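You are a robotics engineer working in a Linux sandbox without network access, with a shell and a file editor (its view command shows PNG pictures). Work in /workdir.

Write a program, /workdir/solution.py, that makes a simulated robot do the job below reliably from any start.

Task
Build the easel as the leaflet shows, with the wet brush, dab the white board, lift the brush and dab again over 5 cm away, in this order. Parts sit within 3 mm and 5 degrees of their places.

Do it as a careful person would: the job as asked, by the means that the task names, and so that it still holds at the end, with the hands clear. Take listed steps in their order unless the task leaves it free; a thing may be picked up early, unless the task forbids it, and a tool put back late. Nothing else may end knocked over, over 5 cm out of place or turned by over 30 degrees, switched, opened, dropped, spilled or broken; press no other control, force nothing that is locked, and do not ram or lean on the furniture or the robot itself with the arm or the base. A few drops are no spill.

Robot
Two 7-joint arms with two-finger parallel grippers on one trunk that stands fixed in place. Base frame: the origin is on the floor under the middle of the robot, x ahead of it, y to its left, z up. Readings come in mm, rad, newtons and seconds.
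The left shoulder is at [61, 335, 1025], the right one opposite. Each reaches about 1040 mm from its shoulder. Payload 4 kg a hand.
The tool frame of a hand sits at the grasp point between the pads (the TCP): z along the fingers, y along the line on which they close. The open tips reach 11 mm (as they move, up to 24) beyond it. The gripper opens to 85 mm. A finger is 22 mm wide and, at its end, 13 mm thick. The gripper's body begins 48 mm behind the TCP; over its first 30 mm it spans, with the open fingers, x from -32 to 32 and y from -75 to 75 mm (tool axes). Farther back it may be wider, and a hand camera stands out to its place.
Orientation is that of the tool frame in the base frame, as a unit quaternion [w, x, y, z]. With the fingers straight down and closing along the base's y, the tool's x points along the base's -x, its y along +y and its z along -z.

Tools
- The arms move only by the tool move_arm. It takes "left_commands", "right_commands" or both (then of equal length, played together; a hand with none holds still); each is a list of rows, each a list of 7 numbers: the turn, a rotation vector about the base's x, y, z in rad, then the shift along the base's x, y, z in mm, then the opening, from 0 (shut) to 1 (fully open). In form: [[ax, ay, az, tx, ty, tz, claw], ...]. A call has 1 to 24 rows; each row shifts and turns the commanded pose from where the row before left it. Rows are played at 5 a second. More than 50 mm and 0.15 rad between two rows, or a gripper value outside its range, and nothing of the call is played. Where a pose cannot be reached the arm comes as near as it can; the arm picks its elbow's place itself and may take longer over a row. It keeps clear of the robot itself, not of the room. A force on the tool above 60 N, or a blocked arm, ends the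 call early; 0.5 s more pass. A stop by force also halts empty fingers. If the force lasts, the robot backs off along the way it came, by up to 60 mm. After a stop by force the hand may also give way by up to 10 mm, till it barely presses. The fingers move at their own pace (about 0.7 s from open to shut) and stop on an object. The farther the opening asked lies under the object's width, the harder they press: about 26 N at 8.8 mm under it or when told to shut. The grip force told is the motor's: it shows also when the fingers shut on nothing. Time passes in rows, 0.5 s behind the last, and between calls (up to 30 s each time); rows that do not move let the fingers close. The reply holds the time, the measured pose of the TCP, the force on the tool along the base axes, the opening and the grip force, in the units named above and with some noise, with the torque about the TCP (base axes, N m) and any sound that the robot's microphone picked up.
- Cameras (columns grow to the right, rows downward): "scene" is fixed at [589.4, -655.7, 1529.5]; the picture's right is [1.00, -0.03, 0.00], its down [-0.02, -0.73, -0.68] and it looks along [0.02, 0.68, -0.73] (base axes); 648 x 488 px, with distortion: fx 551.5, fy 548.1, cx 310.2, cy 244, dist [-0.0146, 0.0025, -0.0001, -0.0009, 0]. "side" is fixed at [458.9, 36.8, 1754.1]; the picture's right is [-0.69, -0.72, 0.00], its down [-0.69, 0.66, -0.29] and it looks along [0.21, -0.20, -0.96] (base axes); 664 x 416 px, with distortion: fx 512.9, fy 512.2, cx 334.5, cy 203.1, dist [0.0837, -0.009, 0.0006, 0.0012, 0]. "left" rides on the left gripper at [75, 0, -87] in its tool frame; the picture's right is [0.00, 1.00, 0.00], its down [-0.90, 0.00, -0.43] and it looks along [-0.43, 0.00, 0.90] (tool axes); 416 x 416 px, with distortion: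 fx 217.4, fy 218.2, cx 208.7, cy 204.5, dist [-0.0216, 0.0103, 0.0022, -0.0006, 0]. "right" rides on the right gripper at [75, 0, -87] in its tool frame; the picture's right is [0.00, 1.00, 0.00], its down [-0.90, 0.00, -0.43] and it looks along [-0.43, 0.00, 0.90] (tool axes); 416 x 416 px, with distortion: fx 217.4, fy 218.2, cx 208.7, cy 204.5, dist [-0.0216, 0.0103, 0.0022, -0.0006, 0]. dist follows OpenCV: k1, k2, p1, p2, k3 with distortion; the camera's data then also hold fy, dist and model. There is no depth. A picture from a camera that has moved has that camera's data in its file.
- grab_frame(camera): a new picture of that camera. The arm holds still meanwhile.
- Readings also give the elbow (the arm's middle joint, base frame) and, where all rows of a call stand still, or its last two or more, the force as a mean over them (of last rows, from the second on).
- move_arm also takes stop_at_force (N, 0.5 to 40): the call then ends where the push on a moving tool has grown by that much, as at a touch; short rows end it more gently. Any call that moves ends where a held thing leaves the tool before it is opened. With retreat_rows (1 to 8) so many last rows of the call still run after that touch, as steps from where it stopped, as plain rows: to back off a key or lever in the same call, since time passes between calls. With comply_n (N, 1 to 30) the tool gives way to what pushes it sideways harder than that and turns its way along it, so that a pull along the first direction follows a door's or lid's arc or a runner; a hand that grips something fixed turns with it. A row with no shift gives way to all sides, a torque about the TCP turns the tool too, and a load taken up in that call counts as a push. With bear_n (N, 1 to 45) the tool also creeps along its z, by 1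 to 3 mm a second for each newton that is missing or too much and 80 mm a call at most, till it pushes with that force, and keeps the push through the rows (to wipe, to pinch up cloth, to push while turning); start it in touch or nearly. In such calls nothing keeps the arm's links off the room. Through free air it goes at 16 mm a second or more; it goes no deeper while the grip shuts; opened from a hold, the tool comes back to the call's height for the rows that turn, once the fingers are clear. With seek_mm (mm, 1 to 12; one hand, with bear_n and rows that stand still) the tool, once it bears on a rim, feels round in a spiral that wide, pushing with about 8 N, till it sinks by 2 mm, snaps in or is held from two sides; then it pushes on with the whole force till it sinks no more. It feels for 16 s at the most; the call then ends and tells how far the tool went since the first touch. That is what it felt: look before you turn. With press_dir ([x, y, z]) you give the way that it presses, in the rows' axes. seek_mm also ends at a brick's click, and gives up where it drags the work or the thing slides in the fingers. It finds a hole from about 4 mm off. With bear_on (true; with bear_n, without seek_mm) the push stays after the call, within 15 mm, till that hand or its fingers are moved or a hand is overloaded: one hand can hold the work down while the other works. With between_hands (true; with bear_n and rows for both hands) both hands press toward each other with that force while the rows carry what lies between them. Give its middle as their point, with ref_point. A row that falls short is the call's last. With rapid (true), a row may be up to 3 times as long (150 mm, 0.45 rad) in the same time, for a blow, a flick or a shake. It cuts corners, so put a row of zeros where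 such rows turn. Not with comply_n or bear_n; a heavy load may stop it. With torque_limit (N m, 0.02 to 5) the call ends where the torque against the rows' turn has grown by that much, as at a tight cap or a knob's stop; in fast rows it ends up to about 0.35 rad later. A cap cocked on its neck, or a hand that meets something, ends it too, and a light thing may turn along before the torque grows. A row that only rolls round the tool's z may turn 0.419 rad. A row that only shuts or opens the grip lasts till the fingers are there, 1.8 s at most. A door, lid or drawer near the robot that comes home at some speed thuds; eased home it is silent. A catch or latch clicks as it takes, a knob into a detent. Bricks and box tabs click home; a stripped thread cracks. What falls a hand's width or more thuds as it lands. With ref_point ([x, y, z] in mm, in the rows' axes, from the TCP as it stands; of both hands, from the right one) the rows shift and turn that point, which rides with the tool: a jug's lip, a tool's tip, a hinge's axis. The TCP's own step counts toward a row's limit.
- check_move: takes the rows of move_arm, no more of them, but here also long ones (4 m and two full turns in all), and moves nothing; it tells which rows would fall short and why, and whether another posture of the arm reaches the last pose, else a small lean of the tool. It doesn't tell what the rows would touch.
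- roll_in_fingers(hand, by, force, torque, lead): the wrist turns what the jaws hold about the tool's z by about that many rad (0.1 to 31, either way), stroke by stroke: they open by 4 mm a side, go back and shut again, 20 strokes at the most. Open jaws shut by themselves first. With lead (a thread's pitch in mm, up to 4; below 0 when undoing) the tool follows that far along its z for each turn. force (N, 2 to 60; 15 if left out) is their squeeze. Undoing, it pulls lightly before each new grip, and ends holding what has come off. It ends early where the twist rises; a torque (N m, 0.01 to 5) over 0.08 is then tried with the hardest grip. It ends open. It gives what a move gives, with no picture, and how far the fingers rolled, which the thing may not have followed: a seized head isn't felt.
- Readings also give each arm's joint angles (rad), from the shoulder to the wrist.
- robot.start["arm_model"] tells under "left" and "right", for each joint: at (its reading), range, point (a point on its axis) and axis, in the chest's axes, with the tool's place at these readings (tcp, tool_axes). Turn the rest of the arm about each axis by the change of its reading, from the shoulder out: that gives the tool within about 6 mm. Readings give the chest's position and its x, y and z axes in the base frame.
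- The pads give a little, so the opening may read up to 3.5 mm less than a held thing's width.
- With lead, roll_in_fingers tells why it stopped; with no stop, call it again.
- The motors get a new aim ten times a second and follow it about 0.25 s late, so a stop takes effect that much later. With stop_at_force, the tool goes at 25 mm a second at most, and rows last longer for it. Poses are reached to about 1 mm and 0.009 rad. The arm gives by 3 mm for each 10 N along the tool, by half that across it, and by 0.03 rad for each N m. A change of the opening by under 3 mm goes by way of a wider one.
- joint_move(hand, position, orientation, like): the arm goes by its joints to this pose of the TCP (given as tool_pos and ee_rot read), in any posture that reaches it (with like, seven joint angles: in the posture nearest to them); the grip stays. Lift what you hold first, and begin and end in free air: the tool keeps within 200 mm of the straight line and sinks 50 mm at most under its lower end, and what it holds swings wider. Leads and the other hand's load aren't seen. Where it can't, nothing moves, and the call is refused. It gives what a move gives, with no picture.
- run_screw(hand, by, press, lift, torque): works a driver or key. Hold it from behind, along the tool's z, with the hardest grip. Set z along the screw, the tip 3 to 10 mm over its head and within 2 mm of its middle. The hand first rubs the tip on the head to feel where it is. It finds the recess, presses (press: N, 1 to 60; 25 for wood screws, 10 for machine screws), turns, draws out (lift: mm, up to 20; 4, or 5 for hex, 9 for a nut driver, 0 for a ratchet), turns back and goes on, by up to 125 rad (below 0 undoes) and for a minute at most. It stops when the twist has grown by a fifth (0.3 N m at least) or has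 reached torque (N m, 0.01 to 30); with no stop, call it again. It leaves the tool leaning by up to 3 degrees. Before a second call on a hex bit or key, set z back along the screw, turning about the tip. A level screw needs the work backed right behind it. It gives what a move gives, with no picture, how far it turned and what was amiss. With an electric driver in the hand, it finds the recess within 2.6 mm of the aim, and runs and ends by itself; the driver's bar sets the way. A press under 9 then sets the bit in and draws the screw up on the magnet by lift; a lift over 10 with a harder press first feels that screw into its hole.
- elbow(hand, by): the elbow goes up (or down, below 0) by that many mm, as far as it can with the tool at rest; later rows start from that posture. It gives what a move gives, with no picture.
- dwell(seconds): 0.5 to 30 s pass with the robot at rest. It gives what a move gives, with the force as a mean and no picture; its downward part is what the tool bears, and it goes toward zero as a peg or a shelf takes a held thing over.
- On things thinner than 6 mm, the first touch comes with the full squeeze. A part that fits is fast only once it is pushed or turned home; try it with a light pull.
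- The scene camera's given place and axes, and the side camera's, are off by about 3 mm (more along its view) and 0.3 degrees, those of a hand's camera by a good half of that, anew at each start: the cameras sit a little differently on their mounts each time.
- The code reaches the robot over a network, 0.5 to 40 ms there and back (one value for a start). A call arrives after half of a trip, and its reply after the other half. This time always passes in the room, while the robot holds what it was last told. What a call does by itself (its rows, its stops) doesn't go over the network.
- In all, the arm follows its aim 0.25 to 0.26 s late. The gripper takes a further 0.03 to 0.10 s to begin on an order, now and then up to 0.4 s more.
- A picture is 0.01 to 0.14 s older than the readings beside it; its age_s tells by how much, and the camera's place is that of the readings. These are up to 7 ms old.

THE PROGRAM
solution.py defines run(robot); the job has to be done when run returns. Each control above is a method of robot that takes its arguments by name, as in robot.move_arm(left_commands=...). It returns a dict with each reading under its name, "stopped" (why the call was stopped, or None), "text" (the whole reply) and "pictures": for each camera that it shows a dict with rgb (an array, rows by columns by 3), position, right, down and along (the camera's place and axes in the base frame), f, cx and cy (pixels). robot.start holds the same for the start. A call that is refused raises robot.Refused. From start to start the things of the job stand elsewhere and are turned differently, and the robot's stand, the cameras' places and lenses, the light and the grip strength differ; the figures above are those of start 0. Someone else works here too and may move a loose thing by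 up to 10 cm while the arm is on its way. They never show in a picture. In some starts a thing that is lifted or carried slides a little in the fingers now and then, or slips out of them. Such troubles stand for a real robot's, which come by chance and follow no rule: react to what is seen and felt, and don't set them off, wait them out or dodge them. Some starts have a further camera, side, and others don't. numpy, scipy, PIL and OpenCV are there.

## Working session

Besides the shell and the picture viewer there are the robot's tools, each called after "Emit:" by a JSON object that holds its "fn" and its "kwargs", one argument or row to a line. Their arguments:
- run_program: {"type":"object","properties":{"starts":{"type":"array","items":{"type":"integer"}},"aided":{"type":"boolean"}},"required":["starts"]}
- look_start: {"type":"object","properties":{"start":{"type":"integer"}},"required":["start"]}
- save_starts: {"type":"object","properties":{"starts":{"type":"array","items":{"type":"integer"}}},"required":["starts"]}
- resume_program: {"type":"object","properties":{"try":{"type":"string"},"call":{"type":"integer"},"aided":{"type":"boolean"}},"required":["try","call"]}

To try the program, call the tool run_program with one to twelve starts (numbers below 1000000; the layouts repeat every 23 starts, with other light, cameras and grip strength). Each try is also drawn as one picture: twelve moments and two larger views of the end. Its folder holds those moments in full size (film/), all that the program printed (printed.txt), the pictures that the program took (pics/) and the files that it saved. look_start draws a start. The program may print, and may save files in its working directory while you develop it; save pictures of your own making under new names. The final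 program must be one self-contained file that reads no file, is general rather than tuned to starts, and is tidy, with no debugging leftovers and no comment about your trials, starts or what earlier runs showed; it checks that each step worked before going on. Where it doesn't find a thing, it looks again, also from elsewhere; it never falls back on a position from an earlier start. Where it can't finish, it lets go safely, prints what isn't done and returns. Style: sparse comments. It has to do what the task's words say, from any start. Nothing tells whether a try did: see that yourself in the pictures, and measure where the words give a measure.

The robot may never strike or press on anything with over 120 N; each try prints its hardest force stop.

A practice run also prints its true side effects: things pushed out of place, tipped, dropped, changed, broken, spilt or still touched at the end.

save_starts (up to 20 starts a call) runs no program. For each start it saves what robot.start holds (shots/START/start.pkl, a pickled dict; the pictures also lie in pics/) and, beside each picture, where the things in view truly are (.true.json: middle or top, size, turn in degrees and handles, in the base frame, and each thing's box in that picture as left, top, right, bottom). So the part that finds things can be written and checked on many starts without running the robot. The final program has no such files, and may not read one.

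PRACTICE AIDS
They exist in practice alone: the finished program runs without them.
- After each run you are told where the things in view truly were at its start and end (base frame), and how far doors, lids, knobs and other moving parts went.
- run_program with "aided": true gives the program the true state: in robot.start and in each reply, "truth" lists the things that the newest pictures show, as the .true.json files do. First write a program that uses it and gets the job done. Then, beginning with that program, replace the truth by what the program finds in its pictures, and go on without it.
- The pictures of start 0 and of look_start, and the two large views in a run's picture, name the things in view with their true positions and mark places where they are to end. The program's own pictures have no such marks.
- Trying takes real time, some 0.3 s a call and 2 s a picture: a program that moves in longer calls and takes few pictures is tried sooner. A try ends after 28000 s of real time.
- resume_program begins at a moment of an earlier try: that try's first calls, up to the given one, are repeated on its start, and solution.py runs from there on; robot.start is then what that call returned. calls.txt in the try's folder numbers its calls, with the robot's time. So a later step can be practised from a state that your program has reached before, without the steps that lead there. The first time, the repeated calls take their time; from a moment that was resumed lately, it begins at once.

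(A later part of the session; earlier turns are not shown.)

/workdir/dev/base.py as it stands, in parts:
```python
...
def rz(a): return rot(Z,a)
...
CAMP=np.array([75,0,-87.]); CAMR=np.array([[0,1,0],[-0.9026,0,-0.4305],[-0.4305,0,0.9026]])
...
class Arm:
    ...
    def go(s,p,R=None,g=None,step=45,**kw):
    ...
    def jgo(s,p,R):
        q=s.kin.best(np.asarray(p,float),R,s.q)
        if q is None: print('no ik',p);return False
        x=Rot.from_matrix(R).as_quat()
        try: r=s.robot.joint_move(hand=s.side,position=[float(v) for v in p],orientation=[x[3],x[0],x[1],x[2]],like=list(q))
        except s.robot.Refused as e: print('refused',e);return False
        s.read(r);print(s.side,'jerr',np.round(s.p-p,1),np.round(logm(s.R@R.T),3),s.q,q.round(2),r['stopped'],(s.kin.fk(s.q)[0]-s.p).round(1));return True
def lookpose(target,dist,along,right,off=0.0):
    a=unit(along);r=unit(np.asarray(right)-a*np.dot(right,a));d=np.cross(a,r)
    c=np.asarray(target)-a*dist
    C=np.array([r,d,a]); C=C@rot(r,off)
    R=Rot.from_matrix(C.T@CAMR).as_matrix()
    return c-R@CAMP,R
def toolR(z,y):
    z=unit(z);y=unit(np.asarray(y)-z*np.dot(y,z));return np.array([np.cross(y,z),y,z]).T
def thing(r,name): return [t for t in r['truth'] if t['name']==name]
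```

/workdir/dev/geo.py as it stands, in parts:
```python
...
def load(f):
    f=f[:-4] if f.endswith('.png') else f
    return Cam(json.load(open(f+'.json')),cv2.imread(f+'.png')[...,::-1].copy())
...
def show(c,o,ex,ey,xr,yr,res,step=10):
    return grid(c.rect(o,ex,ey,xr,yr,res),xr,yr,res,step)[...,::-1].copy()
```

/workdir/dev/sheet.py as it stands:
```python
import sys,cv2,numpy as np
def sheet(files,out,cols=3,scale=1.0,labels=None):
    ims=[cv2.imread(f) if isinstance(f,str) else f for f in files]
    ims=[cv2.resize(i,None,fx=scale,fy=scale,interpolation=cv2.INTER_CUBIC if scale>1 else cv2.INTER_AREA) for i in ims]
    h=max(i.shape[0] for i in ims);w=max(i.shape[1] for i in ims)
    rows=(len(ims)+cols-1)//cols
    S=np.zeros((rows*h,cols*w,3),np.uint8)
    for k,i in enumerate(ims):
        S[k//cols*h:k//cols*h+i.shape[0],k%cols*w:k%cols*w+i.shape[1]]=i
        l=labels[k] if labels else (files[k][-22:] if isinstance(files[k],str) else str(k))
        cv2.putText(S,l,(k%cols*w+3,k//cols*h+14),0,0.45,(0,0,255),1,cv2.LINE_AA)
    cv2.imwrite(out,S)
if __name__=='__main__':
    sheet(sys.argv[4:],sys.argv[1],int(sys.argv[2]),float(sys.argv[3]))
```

Emit:
{"fn": "run_program", "kwargs": {
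  "starts": [0],
  "aided": true
}}

```text
start 0: the program ran to its end; ended at 42 s after 35 calls; force stops 0; side effects: none; picture: runs/006_start0/film.png
truly, at the start (base frame, mm): easel foot middle [686.0, -40.0, 752.0], turned -175.0 degrees; easel cheek middle [698.0, 171.0, 827.0], turned -60.0 degrees; easel cheek middle [719.0, 134.0, 827.0], turned -60.0 degrees; cross bar middle [739.0, 97.0, 764.0], turned 30.0 degrees; white board middle [841.0, -190.0, 848.0], turned -93.0 degrees; wet brush middle [548.0, -233.0, 768.0], turned -71.0 degrees; brush rest middle [548.0, -233.0, 755.0], turned -71.0 degrees; easel parts holder middle [718.0, 134.0, 749.0], turned -60.0 degrees; mini canvas middle [600.0, 385.0, 748.0], turned -85.0 degrees
truly, at the end (base frame, mm): easel foot middle [686.0, -40.0, 752.0], turned -175.0 degrees; easel cheek middle [699.0, 172.0, 827.0], turned -60.0 degrees; easel cheek middle [715.0, 142.0, 827.0], turned -60.0 degrees; cross bar middle [739.0, 97.0, 764.0], turned 30.0 degrees; white board middle [841.0, -190.0, 848.0], turned -93.0 degrees; wet brush middle [532.0, -207.0, 758.0], turned -46.0 degrees; brush rest middle [549.0, -203.0, 755.0], turned -67.0 degrees; easel parts holder middle [718.0, 134.0, 749.0], turned -60.0 degrees; paint set middle [710.0, 375.0, 749.0], turned -94.0 degrees; mixing slab middle [695.0, -245.0, 746.0], turned -90.0 degrees; mini canvas middle [600.0, 385.0, 748.0], turned -85.0 degrees; grey joint bracket middle [575.0, -450.0, 756.0], turned -90.0 degrees
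 now the measured one
right err [  7.1 -28.2  30.2] [ 0.005 -0.026 -0.009] [-0.56   1.894 -1.243  1.435 -0.511  0.871  2.421] [ 0.1  0.2 -0.6] 85.2
right err [ 2.7 -0.9 -2.2] [-0.002  0.    -0.002] [-0.529  1.831 -1.306  1.522 -0.567  0.75   2.389] [0.8 0.  0. ] 85.2
right err [-3.8 -0.2  1.1] [-0.003 -0.001 -0.001] [-0.88   1.672 -1.192  1.504 -0.489  1.115  2.19 ] [-0.3 -0.2  0.4] 85.2
right err [2.1 1.8 0.9] [ 0.002  0.    -0.002] [-1.068  1.585 -1.244  1.897 -0.539  0.922  2.238] [ 0.4 -0.1  1.1] 85.2
left err [ 2.9 -0.1  1.6] [-0.003 -0.001 -0.003] [ 0.546  0.735  0.421  0.995 -0.038  1.199 -0.775] [-0.1  0.1 -0.5] 5.4
left err [-2.7 -1.3 -0.6] [ 0.001 -0.    -0.002] [ 0.569  0.806  0.408  1.211 -0.044  0.927 -0.815] [-0.1 -0.2 -0.2] 5.4
left err [-0.2 -0.1  0.4] [0.001 0.006 0.007] [ 0.564  0.813  0.408  1.19  -0.045  0.946 -0.817] [-1.3 -2.  -0.5] 5.4
stopped stopped in row 7 (left hand): the force on the tool changed by as much as was asked; the commanded pose now lies on the row's line, as far along as the tool got
left err [ 0.6  2.  13.1] [-0.    -0.005 -0.002] [ 0.562  0.815  0.405  1.22  -0.045  0.904 -0.81 ] [ 0.  -0.6  0. ] 5.4
t: 39.3
left_tool_pos: [701.2, 174.5, 896.1]
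left_ee_rot: [-0.044, 0.951, 0.254, 0.17]
left_force: [0.0, -0.6, 0.0]
left_moment: [-0.09, -0.02, 0.03]
left_gripper_width: 5.4
left_grasp_force: 23.1
left_joint angles: [0.562, 0.815, 0.405, 1.22, -0.045, 0.904, -0.81]
left_elbow: [323.9, 170.7, 1311.6]
right_tool_pos: [456.2, -180.5, 1025.5]
right_ee_rot: [-0.567, 0.422, 0.421, 0.568]
right_force: [0.0, 0.0, 0.6]
right_moment: [0.0, -0.02, 0.02]
right_gripper_width: 85.2
right_grasp_force: 0.1
right_joint angles: [-1.065, 1.587, -1.244, 1.892, -0.538, 0.927, 2.236]
right_elbow: [254.3, -703.6, 1024.1]
left joints allow a turn about the tool's z of: [4.363, -2.793]
chest position: [-0.1, -0.1, 1024.9]
chest axes: [[1.0, 0.0, 0.0], [0.0, 1.0, 0.0], [0.0, 0.0, 1.0]]
hardest press of base, trunk or arm so far: 39 N
stops so far: 1
stopped in row 7 (left hand): the force on the tool changed by as much as was asked; the commanded pose now lies on the row's line, as far along as the tool got
left err [-1.2 -0.4 -0.2] [0. 0. 0.] [ 0.564  0.812  0.405  1.225 -0.044  0.901 -0.812] [-0.1  0.4  0.7] 25.9
left err [ 1.   0.9 -0.5] [-0.002 -0.    -0.002] [ 0.592  0.744  0.417  1.203 -0.026  0.993 -0.82 ] [-0.1 -0.3 -0.7] 25.9
left err [-0.4 -2.7  3.4] [0. 0. 0.] [ 0.572  0.682  0.419  0.97  -0.016  1.278 -0.792] [ 1.7 -0.1 -0.3] 25.9
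```

View /workdir/runs/006_start0/film.png

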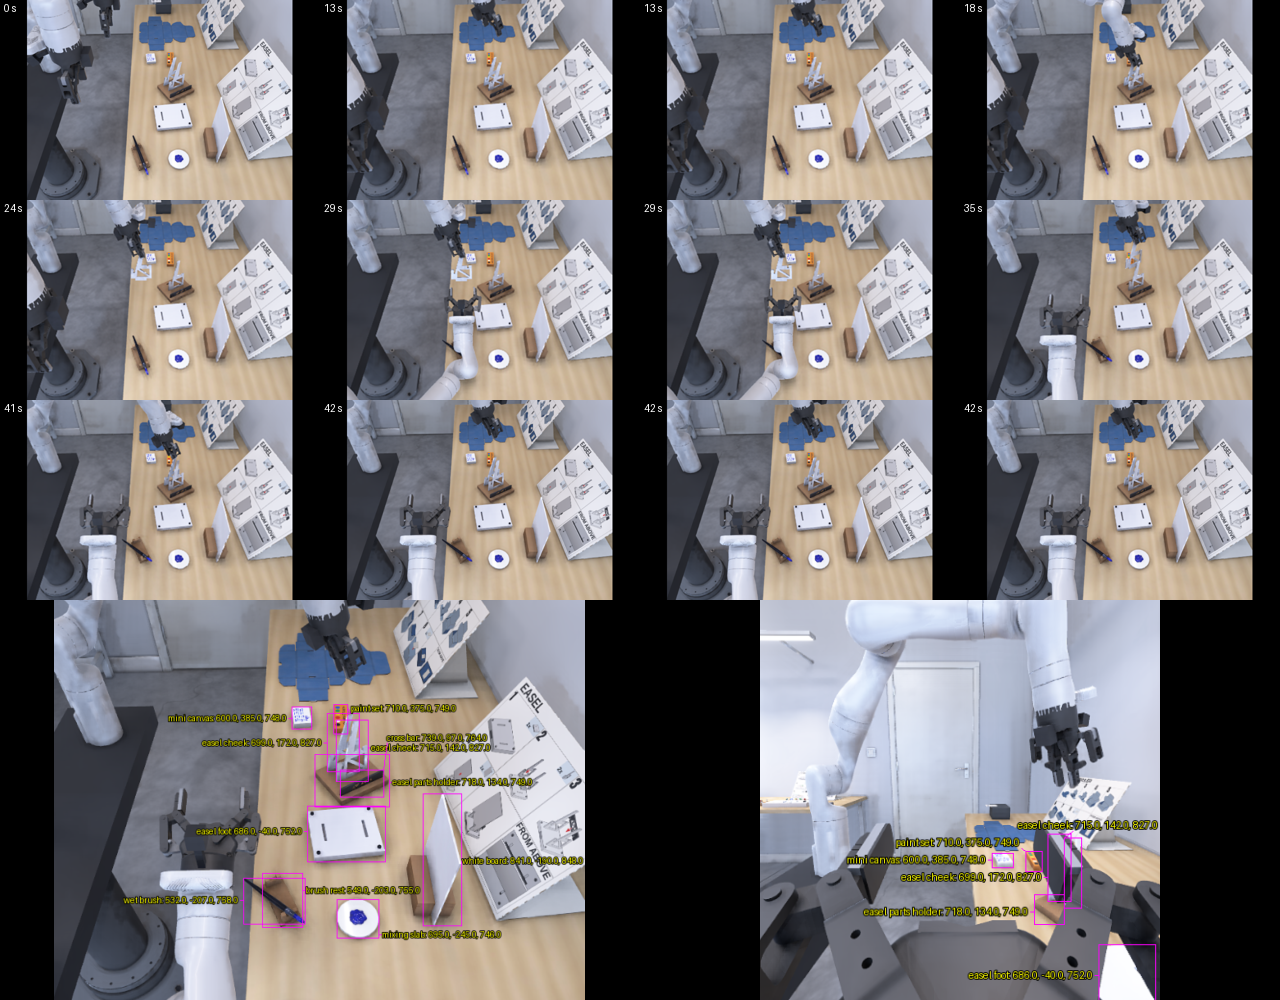

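```bash
cd /workdir; grep -v "^right_\|^chest\|elbow\|joint angles" runs/006_start0/printed.txt | cut -c1-260 | head -50;  python3 dev/sheet.py out/a.png 4 1.15 $(ls runs/006_start0/pics/*.png | grep -v 000_ | grep -v 'scene\|side' | head -12)
```

```text
<class 'list'> [{'name': 'easel foot', 'centre': [686.0, -40.0, 752.0], 'size': [150.0, 130.0, 23.0], 'yaw': -175.0, 'tilt': 0, 'foot_top_z': [740.0, 763.0]}, {'name': 'easel cheek', 'centre': [698.0, 171.0, 827.0], 'size': [5.0, 88.0, 162.0], 'yaw': -60.0, 't
right err [-1.7 -1.9  2.6] [0. 0. 0.] [-1.281  0.445 -1.597  1.4    0.452  1.737  2.901] [-0.6 -0.4  0.4] 85.2
left jerr [ 0.1 -0.2  0. ] [-0.001  0.001  0.002] [ 0.565  0.689  0.426  0.901 -0.024  1.347 -0.785] [ 0.58  0.69  0.46  0.91 -0.04  1.34 -0.77] None [-0.1 -0.2  0. ]
left err [1.  1.3 1.9] [-0.    -0.002 -0.006] [ 0.59   0.754  0.41   1.206 -0.023  0.983 -0.826] [ 1.1 -0.8  0.6] 26.0
left err [-1.2  0.1 -1.2] [-0.    -0.001  0.002] [ 0.564  0.829  0.398  1.229 -0.038  0.888 -0.827] [-0.2  0.6  0.5] 26.0
left err [-0.1  0.1 -0.7] [0.001 0.002 0.005] [ 0.562  0.831  0.398  1.222 -0.038  0.892 -0.827] [ 0.3  0.  -0.4] 26.0
left err [ 0.  -0.9 -0.2] [ 0.001  0.    -0.006] [ 0.562  0.829  0.394  1.223 -0.037  0.892 -0.819] [ 0.2 -0.6  1. ] 5.2
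t: 18.3
left_tool_pos: [700.6, 171.6, 886.0]
left_ee_rot: [-0.045, 0.952, 0.252, 0.168]
left_force: [-0.2, -0.8, -0.7]
left_mean force: [-0.28, 0.08, 0.12]
left_moment: [-0.01, 0.05, -0.01]
left_gripper_width: 4.7
left_grasp_force: 23.4
left err [0.  0.1 0.5] [ 0.    -0.003  0.002] [ 0.56   0.806  0.4    1.196 -0.033  0.941 -0.82 ] [ 0.1 -0.3 -0.2] 4.7
t: 20.3
left_tool_pos: [700.6, 172.6, 906.5]
left_ee_rot: [-0.045, 0.951, 0.256, 0.169]
left_force: [0.1, -0.3, -0.2]
left_moment: [0.0, 0.01, 0.01]
left_gripper_width: 4.7
left_grasp_force: 23.7
left joints allow a turn about the tool's z of: [4.363, -2.793]
left err [ 0.4 -0.2 -0.1] [ 0.002 -0.     0.003] [ 0.545  0.733  0.405  1.002 -0.021  1.199 -0.791] [ 0.8 -0.6  0.1] 4.7
left err [-1.4  3.1  2.6] [ 0.002  0.01  -0.002] [ 0.78   0.436  0.29   1.443  0.061  0.984 -0.559] [ 0.2 -0.4  0. ] 4.7
refused it found no way there; nothing moved
right err [ 1.4  3.4 -2.5] [-0.001  0.001  0.003] [-0.602  1.861 -1.222  1.468 -0.517  0.887  2.382] [-0.3  0.3  0.6] 85.2
stopped stopped in row 2 (right hand): the arm was blocked (forearm on something outside); the commanded pose is now the measured one
right err [  7.1 -28.2  30.2] [ 0.005 -0.026 -0.009] [-0.56   1.894 -1.243  1.435 -0.511  0.871  2.421] [ 0.1  0.2 -0.6] 85.2
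right err [ 2.7 -0.9 -2.2] [-0.002  0.    -0.002] [-0.529  1.831 -1.306  1.522 -0.567  0.75   2.389] [0.8 0.  0. ] 85.2
right err [-3.8 -0.2  1.1] [-0.003 -0.001 -0.001] [-0.88   1.672 -1.192  1.504 -0.489  1.115  2.19 ] [-0.3 -0.2  0.4] 85.2
right err [2.1 1.8 0.9] [ 0.002  0.    -0.002] [-1.068  1.585 -1.244  1.897 -0.539  0.922  2.238] [ 0.4 -0.1  1.1] 85.2
left err [ 2.9 -0.1  1.6] [-0.003 -0.001 -0.003] [ 0.546  0.735  0.421  0.995 -0.038  1.199 -0.775] [-0.1  0.1 -0.5] 5.4
left err [-2.7 -1.3 -0.6] [ 0.001 -0.    -0.002] [ 0.569  0.806  0.408  1.211 -0.044  0.927 -0.815] [-0.1 -0.2 -0.2] 5.4
left err [-0.2 -0.1  0.4] [0.001 0.006 0.007] [ 0.564  0.813  0.408  1.19  -0.045  0.946 -0.817] [-1.3 -2.  -0.5] 5.4
stopped stopped in row 7 (left hand): the force on the tool changed by as much as was asked; the commanded pose now lies on the row's line, as far along as the tool got
left err [ 0.6  2.  13.1] [-0.    -0.005 -0.002] [ 0.562  0.815  0.405  1.22  -0.045  0.904 -0.81 ] [ 0.  -0.6  0. ] 5.4
t: 39.3
left_tool_pos: [701.2, 174.5, 896.1]
left_ee_rot: [-0.044, 0.951, 0.254, 0.17]
left_force: [0.0, -0.6, 0.0]
left_moment: [-0.09, -0.02, 0.03]
left_gripper_width: 5.4
left_grasp_force: 23.1
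left joints allow a turn about the tool's z of: [4.363, -2.793]
hardest press of base, trunk or arm so far: 39 N
stops so far: 1
stopped in row 7 (left hand): the force on the tool changed by as much as was asked; the commanded pose now lies on the row's line, as far along as the tool got
left err [-1.2 -0.4 -0.2] [0. 0. 0.] [ 0.564  0.812  0.405  1.225 -0.044  0.901 -0.812] [-0.1  0.4  0.7] 25.9
```

View /workdir/out/a.png

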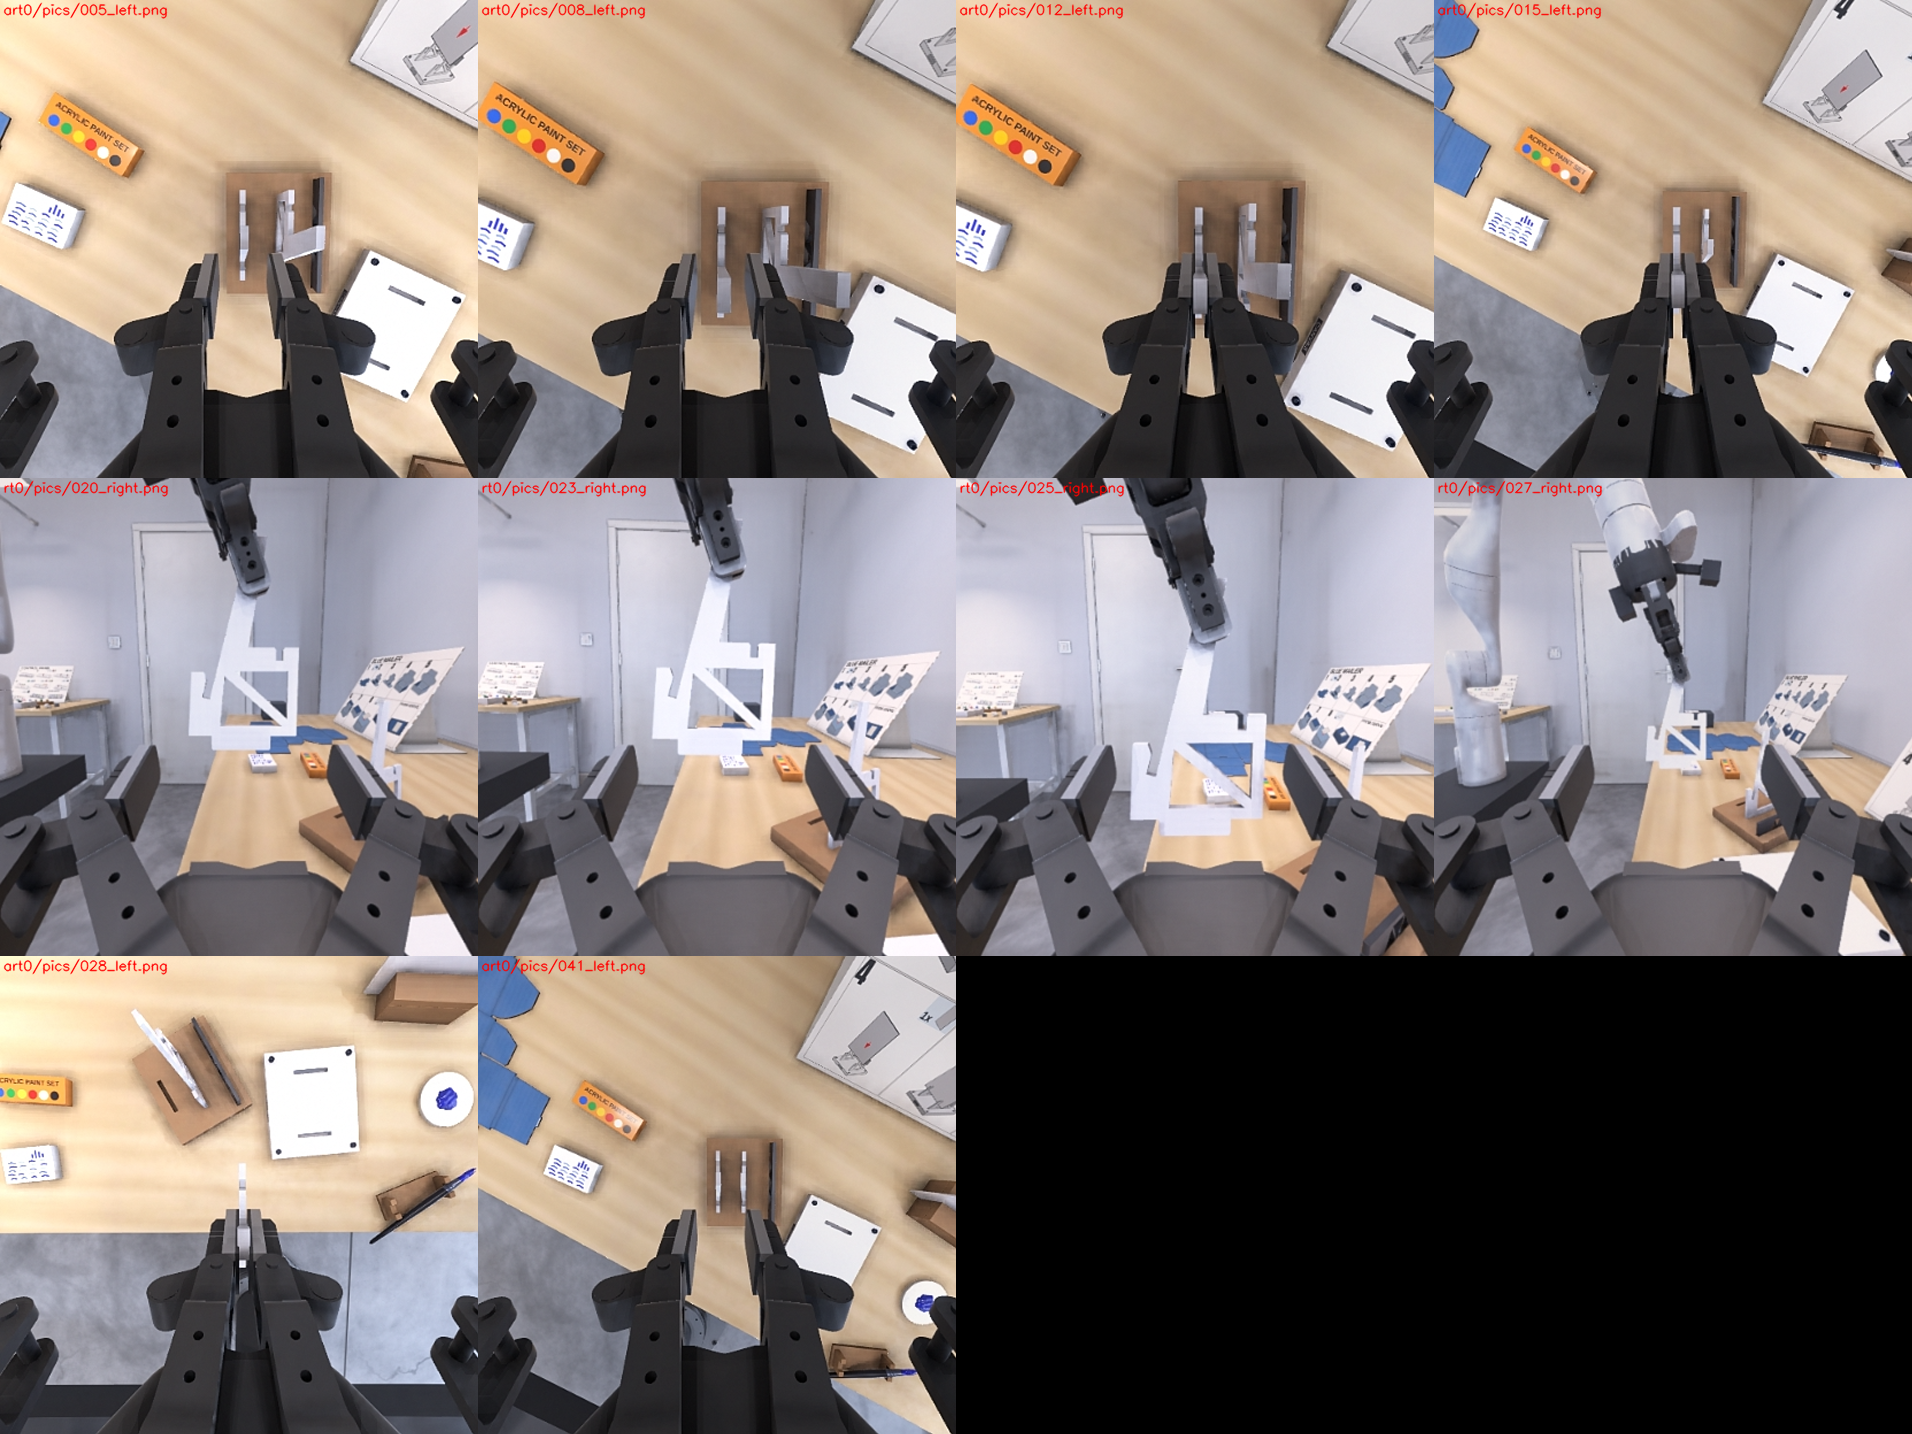

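```bash
cd /workdir; cat > /tmp/t.py <<'E'
import sys;sys.path.insert(0,'/workdir/dev')
from geo import *
from base import CAMP,CAMR,toolR
np.set_printoptions(precision=2,suppress=True)
l=load('runs/006_start0/pics/028_left')
R=l.R.T@CAMR;p=l.pos-R@CAMP;print(p,R)
th=np.radians(20)
G=toolR([0,np.sin(th),-np.cos(th)],[1,0,0])
C=R@G.T;o=p-C@[0,3,140]+2.5*C[:,0];print(C,o)
ims=[show(load(f'runs/006_start0/pics/{k}_right'),o,C[:,1],C[:,2],(-55,55),(-10,170),0.17) for k in ('023','025')]
c=load('runs/006_start0/pics/027_right')
ims.append(show(c,p+R[:,1]*0,R[:,0],-R[:,2],(-100,130),(-30,320),0.331,20)[:ims[0].shape[0]])
h=min(i.shape[0] for i in ims)
cv2.imwrite('out/a.png',np.hstack([i[:h] for i in ims]))
E
python3 /tmp/t.py
```

```text
[ 558.78   62.66 1022.94] [[ 0.94 -0.    0.33]
 [-0.   -1.    0.  ]
 [ 0.33 -0.   -0.94]]
[[-0.    1.    0.01]
 [-1.   -0.   -0.  ]
 [-0.   -0.01  1.  ]] [554.6   60.58 882.96]
```

View /workdir/out/a.png

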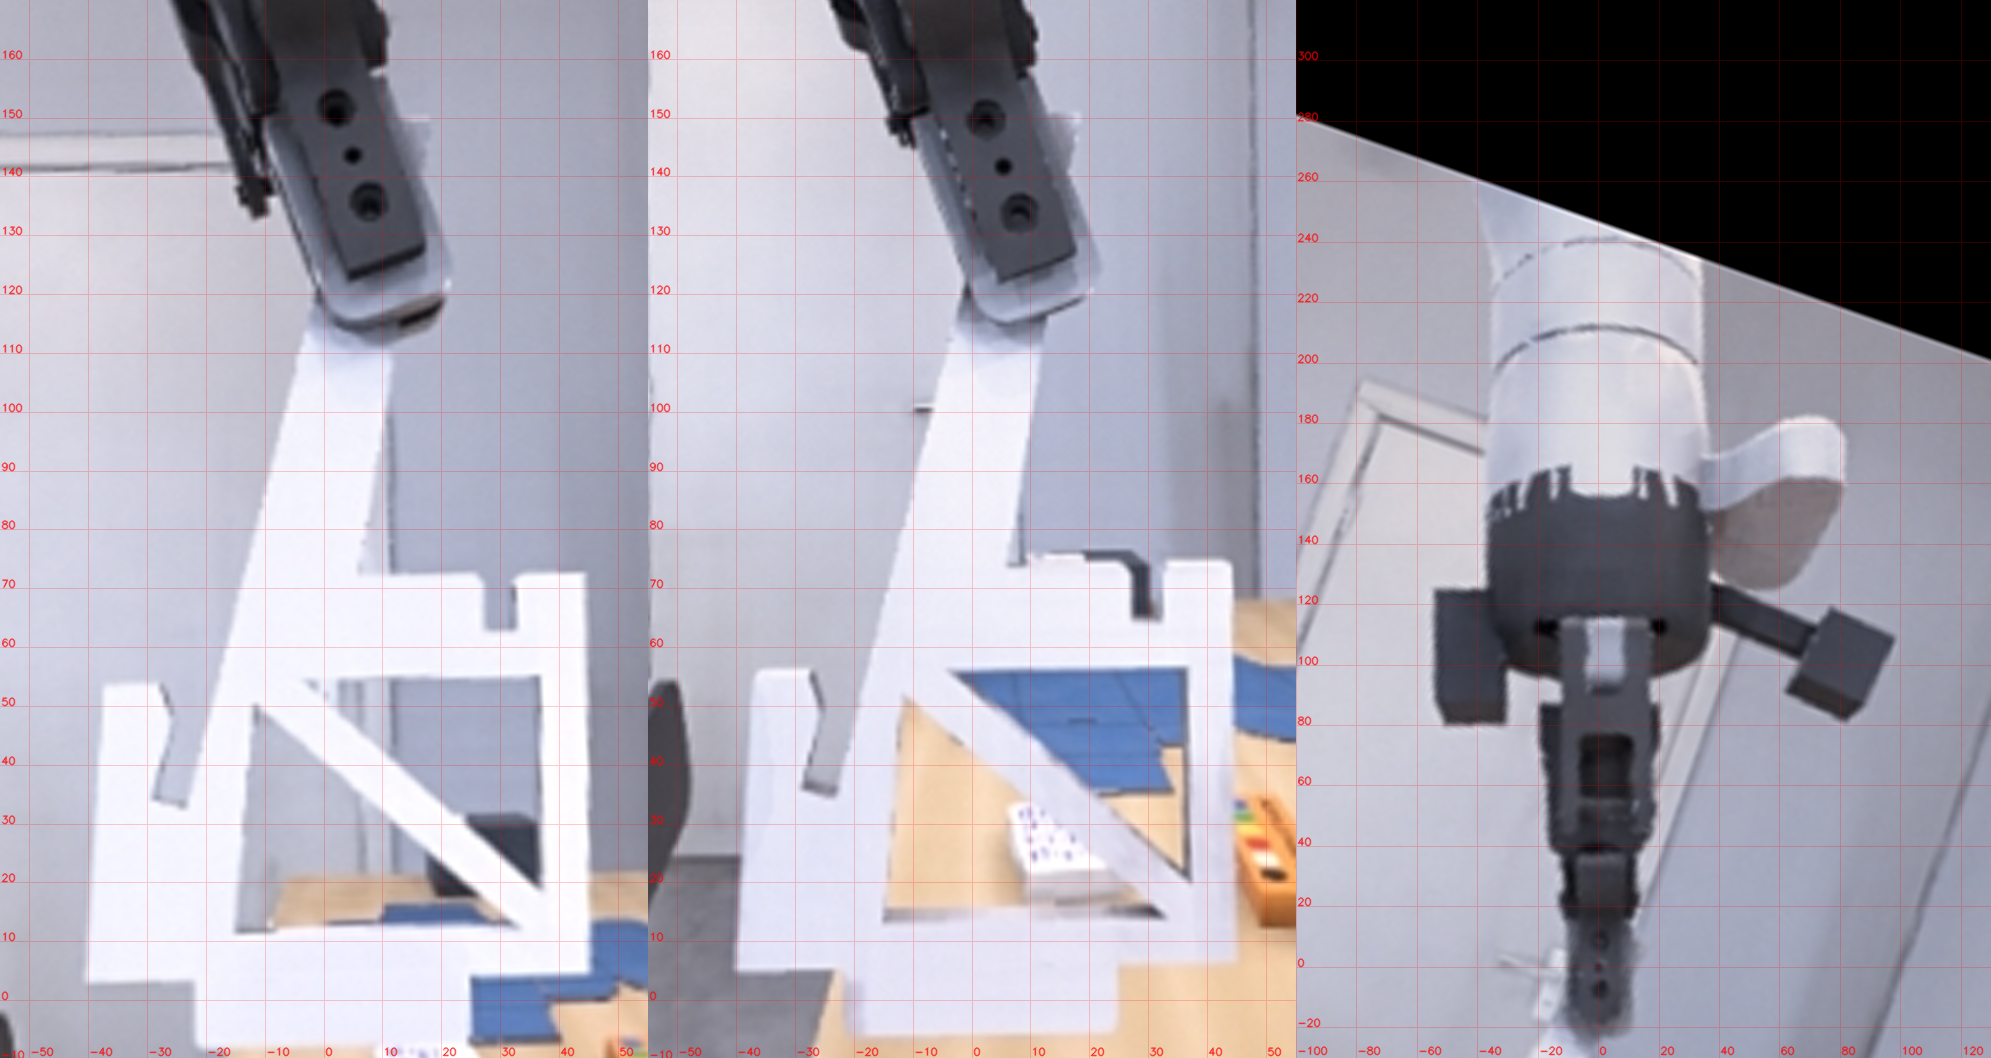

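```bash
cd /workdir; sed -i 's/print(s.side,.err.,np.round(s.p-p,1),np.round(logm(s.R@R.T),3),s.q,s.F,s.w)/print(s.side,"err",np.round(s.p-p,1),s.F,s.w)/' dev/base.py; cat dev/base.py > solution.py; cat >> solution.py <<'E'
def run(robot):
    np.set_printoptions(precision=2,suppress=True)
    L=Arm(robot,'left');Rr=Arm(robot,'right')
    # bar
    C=rz(np.radians(30));o=np.array([739,97,779.])
    th=np.radians(35)
    R=toolR(C@[np.sin(th),0,-np.cos(th)],C@[0,-1,0])
    L.go([450,400,1100])
    # foot
    R=toolR([0.3,0.15,-1],[0,-1,0])
    Rr.g=0
    Rr.jgo(np.array([585,0,900.]),R)
    Rr.go([585,0,768],R);Rr.go([585,0,768],R)
    Rr.go([630,0,768],R,step=3,stop_at_force=10);print(Rr.F,robot.dwell(seconds=.5)['right_mean force'])
    Rr.go([585,0,768],R);Rr.go([585,0,900],R)
    print(thing(robot.grab_frame(camera='scene'),'easel foot'))
    for t,d,a in [([548,-233,768],200,[0.2,0,-1]),([548,-233,768],150,[0.5,0,-1]),([548,-233,768],170,[1,0.2,-0.7]),([841,-190,820],280,[1,0,-0.6]),([841,-190,820],280,[1,-0.6,-0.9])]:
        p,R=lookpose(t,d,a,[0,-1,0],0.2);print(p)
        Rr.g=1;Rr.go(p*[1,1,0]+[0,0,980],R);Rr.go(p,R);robot.grab_frame(camera='right');print(Rr.r['right_elbow'])
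    Rr.go([600,-200,1000])
    for t,d,a in [([739,97,770],170,[-0.3,1,-0.9]),([739,97,770],220,[0.3,1,-0.9])]:
        p,R=lookpose(t,d,a,np.cross(a,Z),0.2);print(p)
        if Rr.jgo(p+[0,0,150],R):
            Rr.go(p,R);robot.grab_frame(camera='right');print(Rr.r['right_elbow']);Rr.go(p+[0,0,150],R)
E

```

```text
(no output)
```

Emit:
{"fn": "run_program", "kwargs": {
  "starts": [0],
  "aided": true
}}

```text
start 0: the program ran to its end; ended at 52 s after 29 calls; force stops 0; side effects: none; picture: runs/007_start0/film.png
truly, at the start (base frame, mm): easel foot middle [686.0, -40.0, 752.0], turned -175.0 degrees; easel cheek middle [698.0, 171.0, 827.0], turned -60.0 degrees; easel cheek middle [719.0, 134.0, 827.0], turned -60.0 degrees; cross bar middle [739.0, 97.0, 764.0], turned 30.0 degrees; white board middle [841.0, -190.0, 848.0], turned -93.0 degrees; wet brush middle [548.0, -233.0, 768.0], turned -71.0 degrees; brush rest middle [548.0, -233.0, 755.0], turned -71.0 degrees; easel parts holder middle [718.0, 134.0, 749.0], turned -60.0 degrees; mini canvas middle [600.0, 385.0, 748.0], turned -85.0 degrees
truly, at the end (base frame, mm): easel foot middle [689.0, -40.0, 752.0], turned -177.0 degrees; easel cheek middle [698.0, 171.0, 827.0], turned -60.0 degrees; easel cheek middle [719.0, 134.0, 827.0], turned -60.0 degrees; cross bar middle [739.0, 97.0, 764.0], turned 30.0 degrees; white board middle [841.0, -190.0, 848.0], turned -93.0 degrees; wet brush middle [548.0, -233.0, 768.0], turned -71.0 degrees; easel parts holder middle [718.0, 134.0, 749.0], turned -60.0 degrees; white board holder middle [841.0, -190.0, 765.0], turned -93.0 degrees; mixing slab middle [695.0, -245.0, 746.0], turned -90.0 degrees; brush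 rest middle [548.0, -233.0, 755.0], turned -71.0 degrees; leaflet middle [1040.0, -42.0, 873.0], turned -86.0 degrees; mini canvas middle [600.0, 385.0, 748.0], turned -85.0 degrees; paint set middle [710.0, 375.0, 749.0], turned -94.0 degrees
left err [-1.6 -0.3  2.5] [0.7 0.2 0.2] 85.2
right jerr [-0.3  0.3 -0.3] [-0.    0.01  0.  ] [ 0.54  0.66 -0.07  1.47  0.12  0.7  -0.64] [ 0.53  0.66 -0.07  1.47  0.13  0.7  -0.65] None [-0.8 -0.5 -0.1]
right err [1.8 1.1 2.4] [-0.1 -0.1  0. ] 0.2
right err [-0.8 -0.9 -0.6] [ 0.3 -0.5 -0.6] 0.2
stopped stopped in row 6 (right hand): the force on the tool changed by as much as was asked; the commanded pose now lies on the row's line, as far along as the tool got
right err [-38.   -0.4  -1.2] [-0.6  0.9  1.6] 0.2
[-0.6  0.9  1.6] [0.14, 0.63, 1.25]
right err [0.  0.2 0.8] [ 0.1 -0.8  0.5] 0.2
right err [-1.9  1.3 -4.7] [0.3 0.5 0. ] 0.2
[{'name': 'easel foot', 'centre': [689.0, -40.0, 752.0], 'size': [150.0, 130.0, 23.0], 'yaw': -177.0, 'tilt': 0, 'foot_top_z': [740.0, 763.0]}]
[ 478.25 -233.    853.38]
right err [ 1.4 -4.7  1.1] [ 0.   0.7 -0.2] 85.1
right err [-2.6  3.6  2.3] [ 0.3 -0.2  0.1] 85.1
[201.1, -246.9, 1413.6]
[ 480.6 -233.   787.3]
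right err [ 1.8 -0.8 -1. ] [ 0.1 -0.3  0.1] 85.1
right err [-0.4  0.4  2.6] [-0.3 -0.5  0.1] 85.1
[359.7, -303.4, 1317.5]
[ 463.89 -243.9   763.83]
right err [  16.    10.9 -188.3] [ 0.  -0.4 -0.7] 85.1
right err [16.1 11.  27.9] [0.8 0.  0. ] 85.1
[375.1, -340.4, 1304.4]
[ 662.3  -190.    866.98]
right err [-0.7 -1.5 -2.2] [ 0.7 -0.1  0.2] 85.1
right err [0.9 1.5 1.9] [0.2 0.2 0.2] 85.1
[419.1, -309.4, 1244.3]
[ 686.02 -117.74  889.99]
right err [ 1.2 -3.3 -2.3] [ 0.4 -0.3 -0.1] 85.1
right err [-1.2  1.8  2.1] [ 0.2  0.  -0.2] 85.1
[403.3, -216.3, 1239.2]
right err [0.4 0.4 0.7] [ 0.3 -1.3 -0.1] 85.1
[763.36  15.8  774.89]
no ik [763.36  15.8  924.89]
[703.76 -20.48 807.53]
right jerr [ 0.2 -0.5  0.4] [-0.01  0.01 -0.  ] [-0.27  0.99 -0.68  1.36 -0.84  0.64  1.87] [-0.26  0.99 -0.66  1.36 -0.87  0.65  1.9 ] None [-0.6  0.1  0.3]
right err [ 2.3 -0.8  1.9] [-0.2  0.1 -0.3] 85.1
[445.9, -455.5, 1140.0]
right err [ 1.   1.2 -2.8] [0.  0.3 0.7] 85.1
```

```bash
cd /workdir; python3 dev/sheet.py out/a.png 3 1.5 $(ls runs/007_start0/pics/*right.png | grep -v 000_ | head -12); ls runs/007_start0/pics/*right.png
```

```text
runs/007_start0/pics/000_right.png
runs/007_start0/pics/014_right.png
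runs/007_start0/pics/018_right.png
runs/007_start0/pics/021_right.png
runs/007_start0/pics/025_right.png
runs/007_start0/pics/028_right.png
runs/007_start0/pics/034_right.png
```

View /workdir/out/a.png

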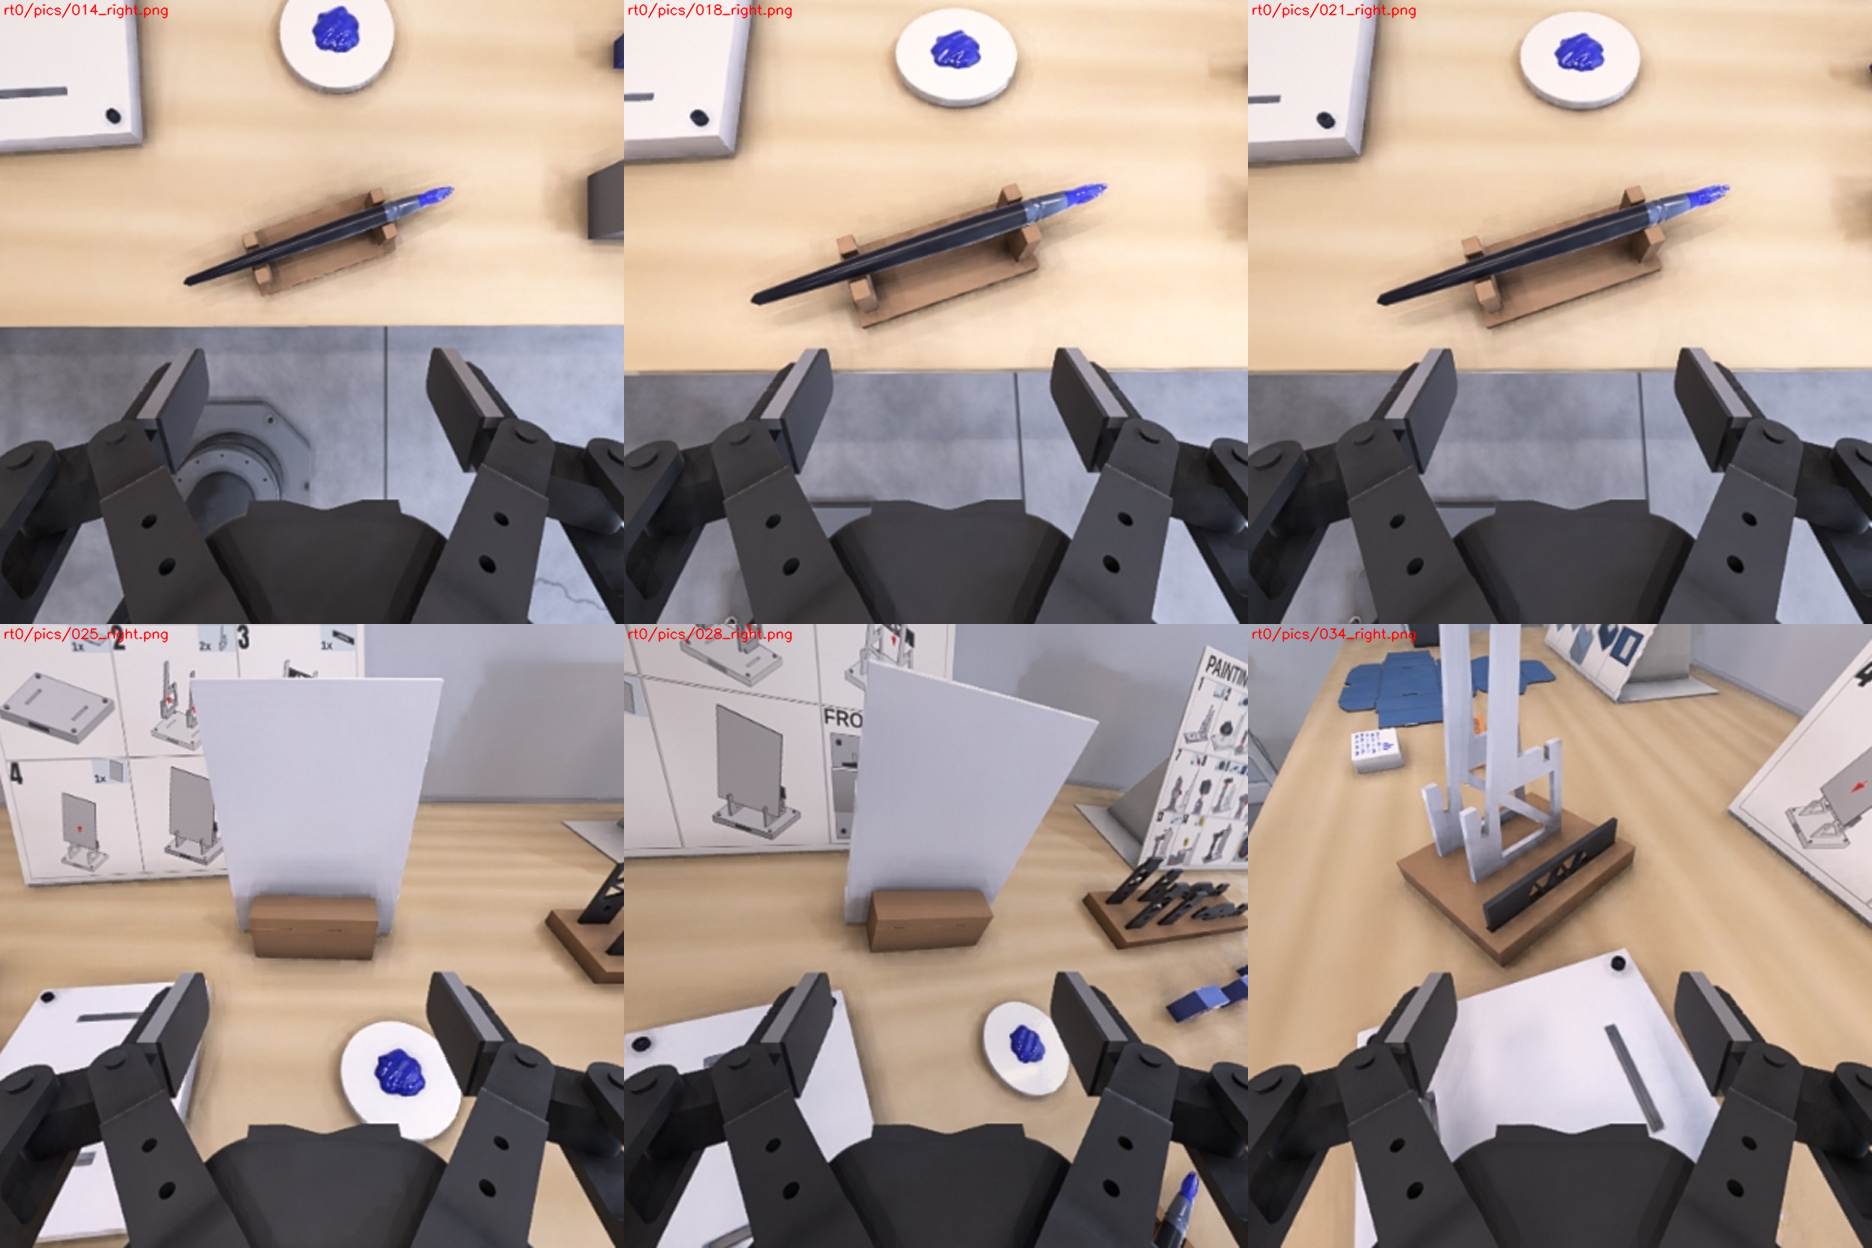

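```bash
cd /workdir; cat dev/base.py > solution.py; cat >> solution.py <<'E'
def run(robot):
    np.set_printoptions(precision=2,suppress=True)
    L=Arm(robot,'left');Rr=Arm(robot,'right')
    L.go([450,400,1100])
    R=toolR([0.3,0.15,-1],[0,-1,0])
    Rr.g=0
    Rr.jgo(np.array([580,-95,900.]),R)
    Rr.go([580,-95,768],R);Rr.go([580,-95,768],R)
    for k in range(12):
        Rr.go([590+k*8,-95,768],R,step=2);print(robot.dwell(seconds=.5)['right_mean force'])
    Rr.go([600,-95,768],R);Rr.go([585,-95,900],R);Rr.go([450,-300,1100],R)
    print(thing(robot.grab_frame(camera='scene'),'easel foot'))
E

```

```text
(no output)
```

Emit:
{"fn": "run_program", "kwargs": {
  "starts": [0],
  "aided": true
}}

```text
start 0: the program ran to its end; ended at 48 s after 32 calls; force stops 0; side effects: none; picture: runs/008_start0/film.png
truly, at the start (base frame, mm): easel foot middle [686.0, -40.0, 752.0], turned -175.0 degrees; easel cheek middle [698.0, 171.0, 827.0], turned -60.0 degrees; easel cheek middle [719.0, 134.0, 827.0], turned -60.0 degrees; cross bar middle [739.0, 97.0, 764.0], turned 30.0 degrees; white board middle [841.0, -190.0, 848.0], turned -93.0 degrees; wet brush middle [548.0, -233.0, 768.0], turned -71.0 degrees; brush rest middle [548.0, -233.0, 755.0], turned -71.0 degrees; easel parts holder middle [718.0, 134.0, 749.0], turned -60.0 degrees; mini canvas middle [600.0, 385.0, 748.0], turned -85.0 degrees
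truly, at the end (base frame, mm): easel foot middle [770.0, -81.0, 752.0], turned -172.0 degrees; easel cheek middle [698.0, 171.0, 827.0], turned -60.0 degrees; easel cheek middle [719.0, 134.0, 827.0], turned -60.0 degrees; cross bar middle [739.0, 97.0, 764.0], turned 30.0 degrees; white board middle [864.0, -198.0, 848.0], turned -114.0 degrees; wet brush middle [548.0, -233.0, 768.0], turned -71.0 degrees; brush rest middle [548.0, -233.0, 755.0], turned -71.0 degrees; mini canvas middle [600.0, 385.0, 748.0], turned -85.0 degrees; grey joint bracket middle [575.0, -450.0, 756.0], turned -90.0 degrees; mixing slab middle [695.0, -245.0, 746.0], turned -90.0 degrees; grey joint bracket middle [575.0, -535.0, 756.0], turned -90.0 degrees; paint set middle [710.0, 375.0, 749.0], turned -94.0 degrees; blue servo middle [685.0, -465.0, 760.0], turned -90.0 degrees
left err [-1.6  0.   2. ] [-0.3 -0.4  1. ] 85.2
right jerr [ 0.3 -0.1  0.3] [ 0.  0. -0.] [ 0.41  0.56 -0.01  1.66 -0.03  0.6  -0.37] [ 0.42  0.55  0.01  1.66 -0.04  0.6  -0.36] None [-0.6 -0.9 -0.7]
right err [0.8 1.2 1.3] [-0.7  0.6  0.3] 0.1
right err [-0.5 -0.2 -1. ] [ 0.7  0.2 -0.2] 0.1
right err [-0.2 -2.  -0.6] [1.1 0.1 0.3] 0.1
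[-0.02, -0.08, 0.1]
right err [ 0.3  1.1 -0.7] [ 0.  -0.8 -0.7] 0.1
[0.14, -0.12, -0.05]
right err [-0.6  0.  -0.2] [-0.8  0.1  0.4] 0.1
[-0.24, -0.13, -0.08]
right err [ 0.1 -0.3  0.7] [-0.5  0.3  0.2] 0.1
[-0.18, 0.19, 0.48]
right err [-4.2  0.5  0.2] [-5.2 -1.4  1.8] 0.1
[-5.27, -0.58, 1.4]
right err [-0.3  0.2 -0.6] [-8.1 -0.4  2.4] 0.1
[-7.91, -0.74, 2.67]
right err [ 0.2  0.2 -0.2] [-6.6 -0.6  0.8] 0.1
[-6.24, -0.47, 0.76]
right err [-0.2  0.4  0. ] [-7.3 -0.3  2.7] 0.1
[-6.85, 0.42, 1.8]
right err [-0.5 -0.3  0.1] [-6.4  0.2  1. ] 0.1
[-6.03, -0.01, 1.23]
right err [0.  0.2 0.6] [-7.6 -0.4  2.2] 0.1
[-7.11, -0.49, 1.86]
right err [ 0.7 -0.3 -0.2] [-6.   0.   1.5] 0.1
[-5.62, 0.45, 0.14]
right err [-0.1 -0.3  0. ] [-6.   0.3  1. ] 0.1
[-5.89, -0.34, 0.74]
right err [2.9 0.  1.9] [-0.3  0.1 -0.2] 0.1
right err [0.2 1.1 0.3] [0.8 0.  0.9] 0.1
right err [ 1.2 -2.3  0.1] [-0.2 -0.5  0. ] 0.1
[{'name': 'easel foot', 'centre': [770.0, -81.0, 752.0], 'size': [150.0, 130.0, 23.0], 'yaw': -172.0, 'tilt': 0, 'foot_top_z': [740.0, 763.0]}]
```

```bash
cd /workdir; ls runs/008_start0/film; python3 - <<'E'
import sys,glob,cv2;sys.path.insert(0,'dev')
from sheet import sheet
fs=sorted(glob.glob('runs/008_start0/film/*'))
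sheet([cv2.imread(f)[150:450,230:560] for f in fs[:12]],'out/a.png',6,0.9,[f[-14:] for f in fs])
E
```

```text
00_0s.png
01_11s.png
02_18s.png
03_18s.png
04_24s.png
05_29s.png
06_35s.png
07_41s.png
08_46s.png
09_46s.png
10_48s.png
11_48s.png
```

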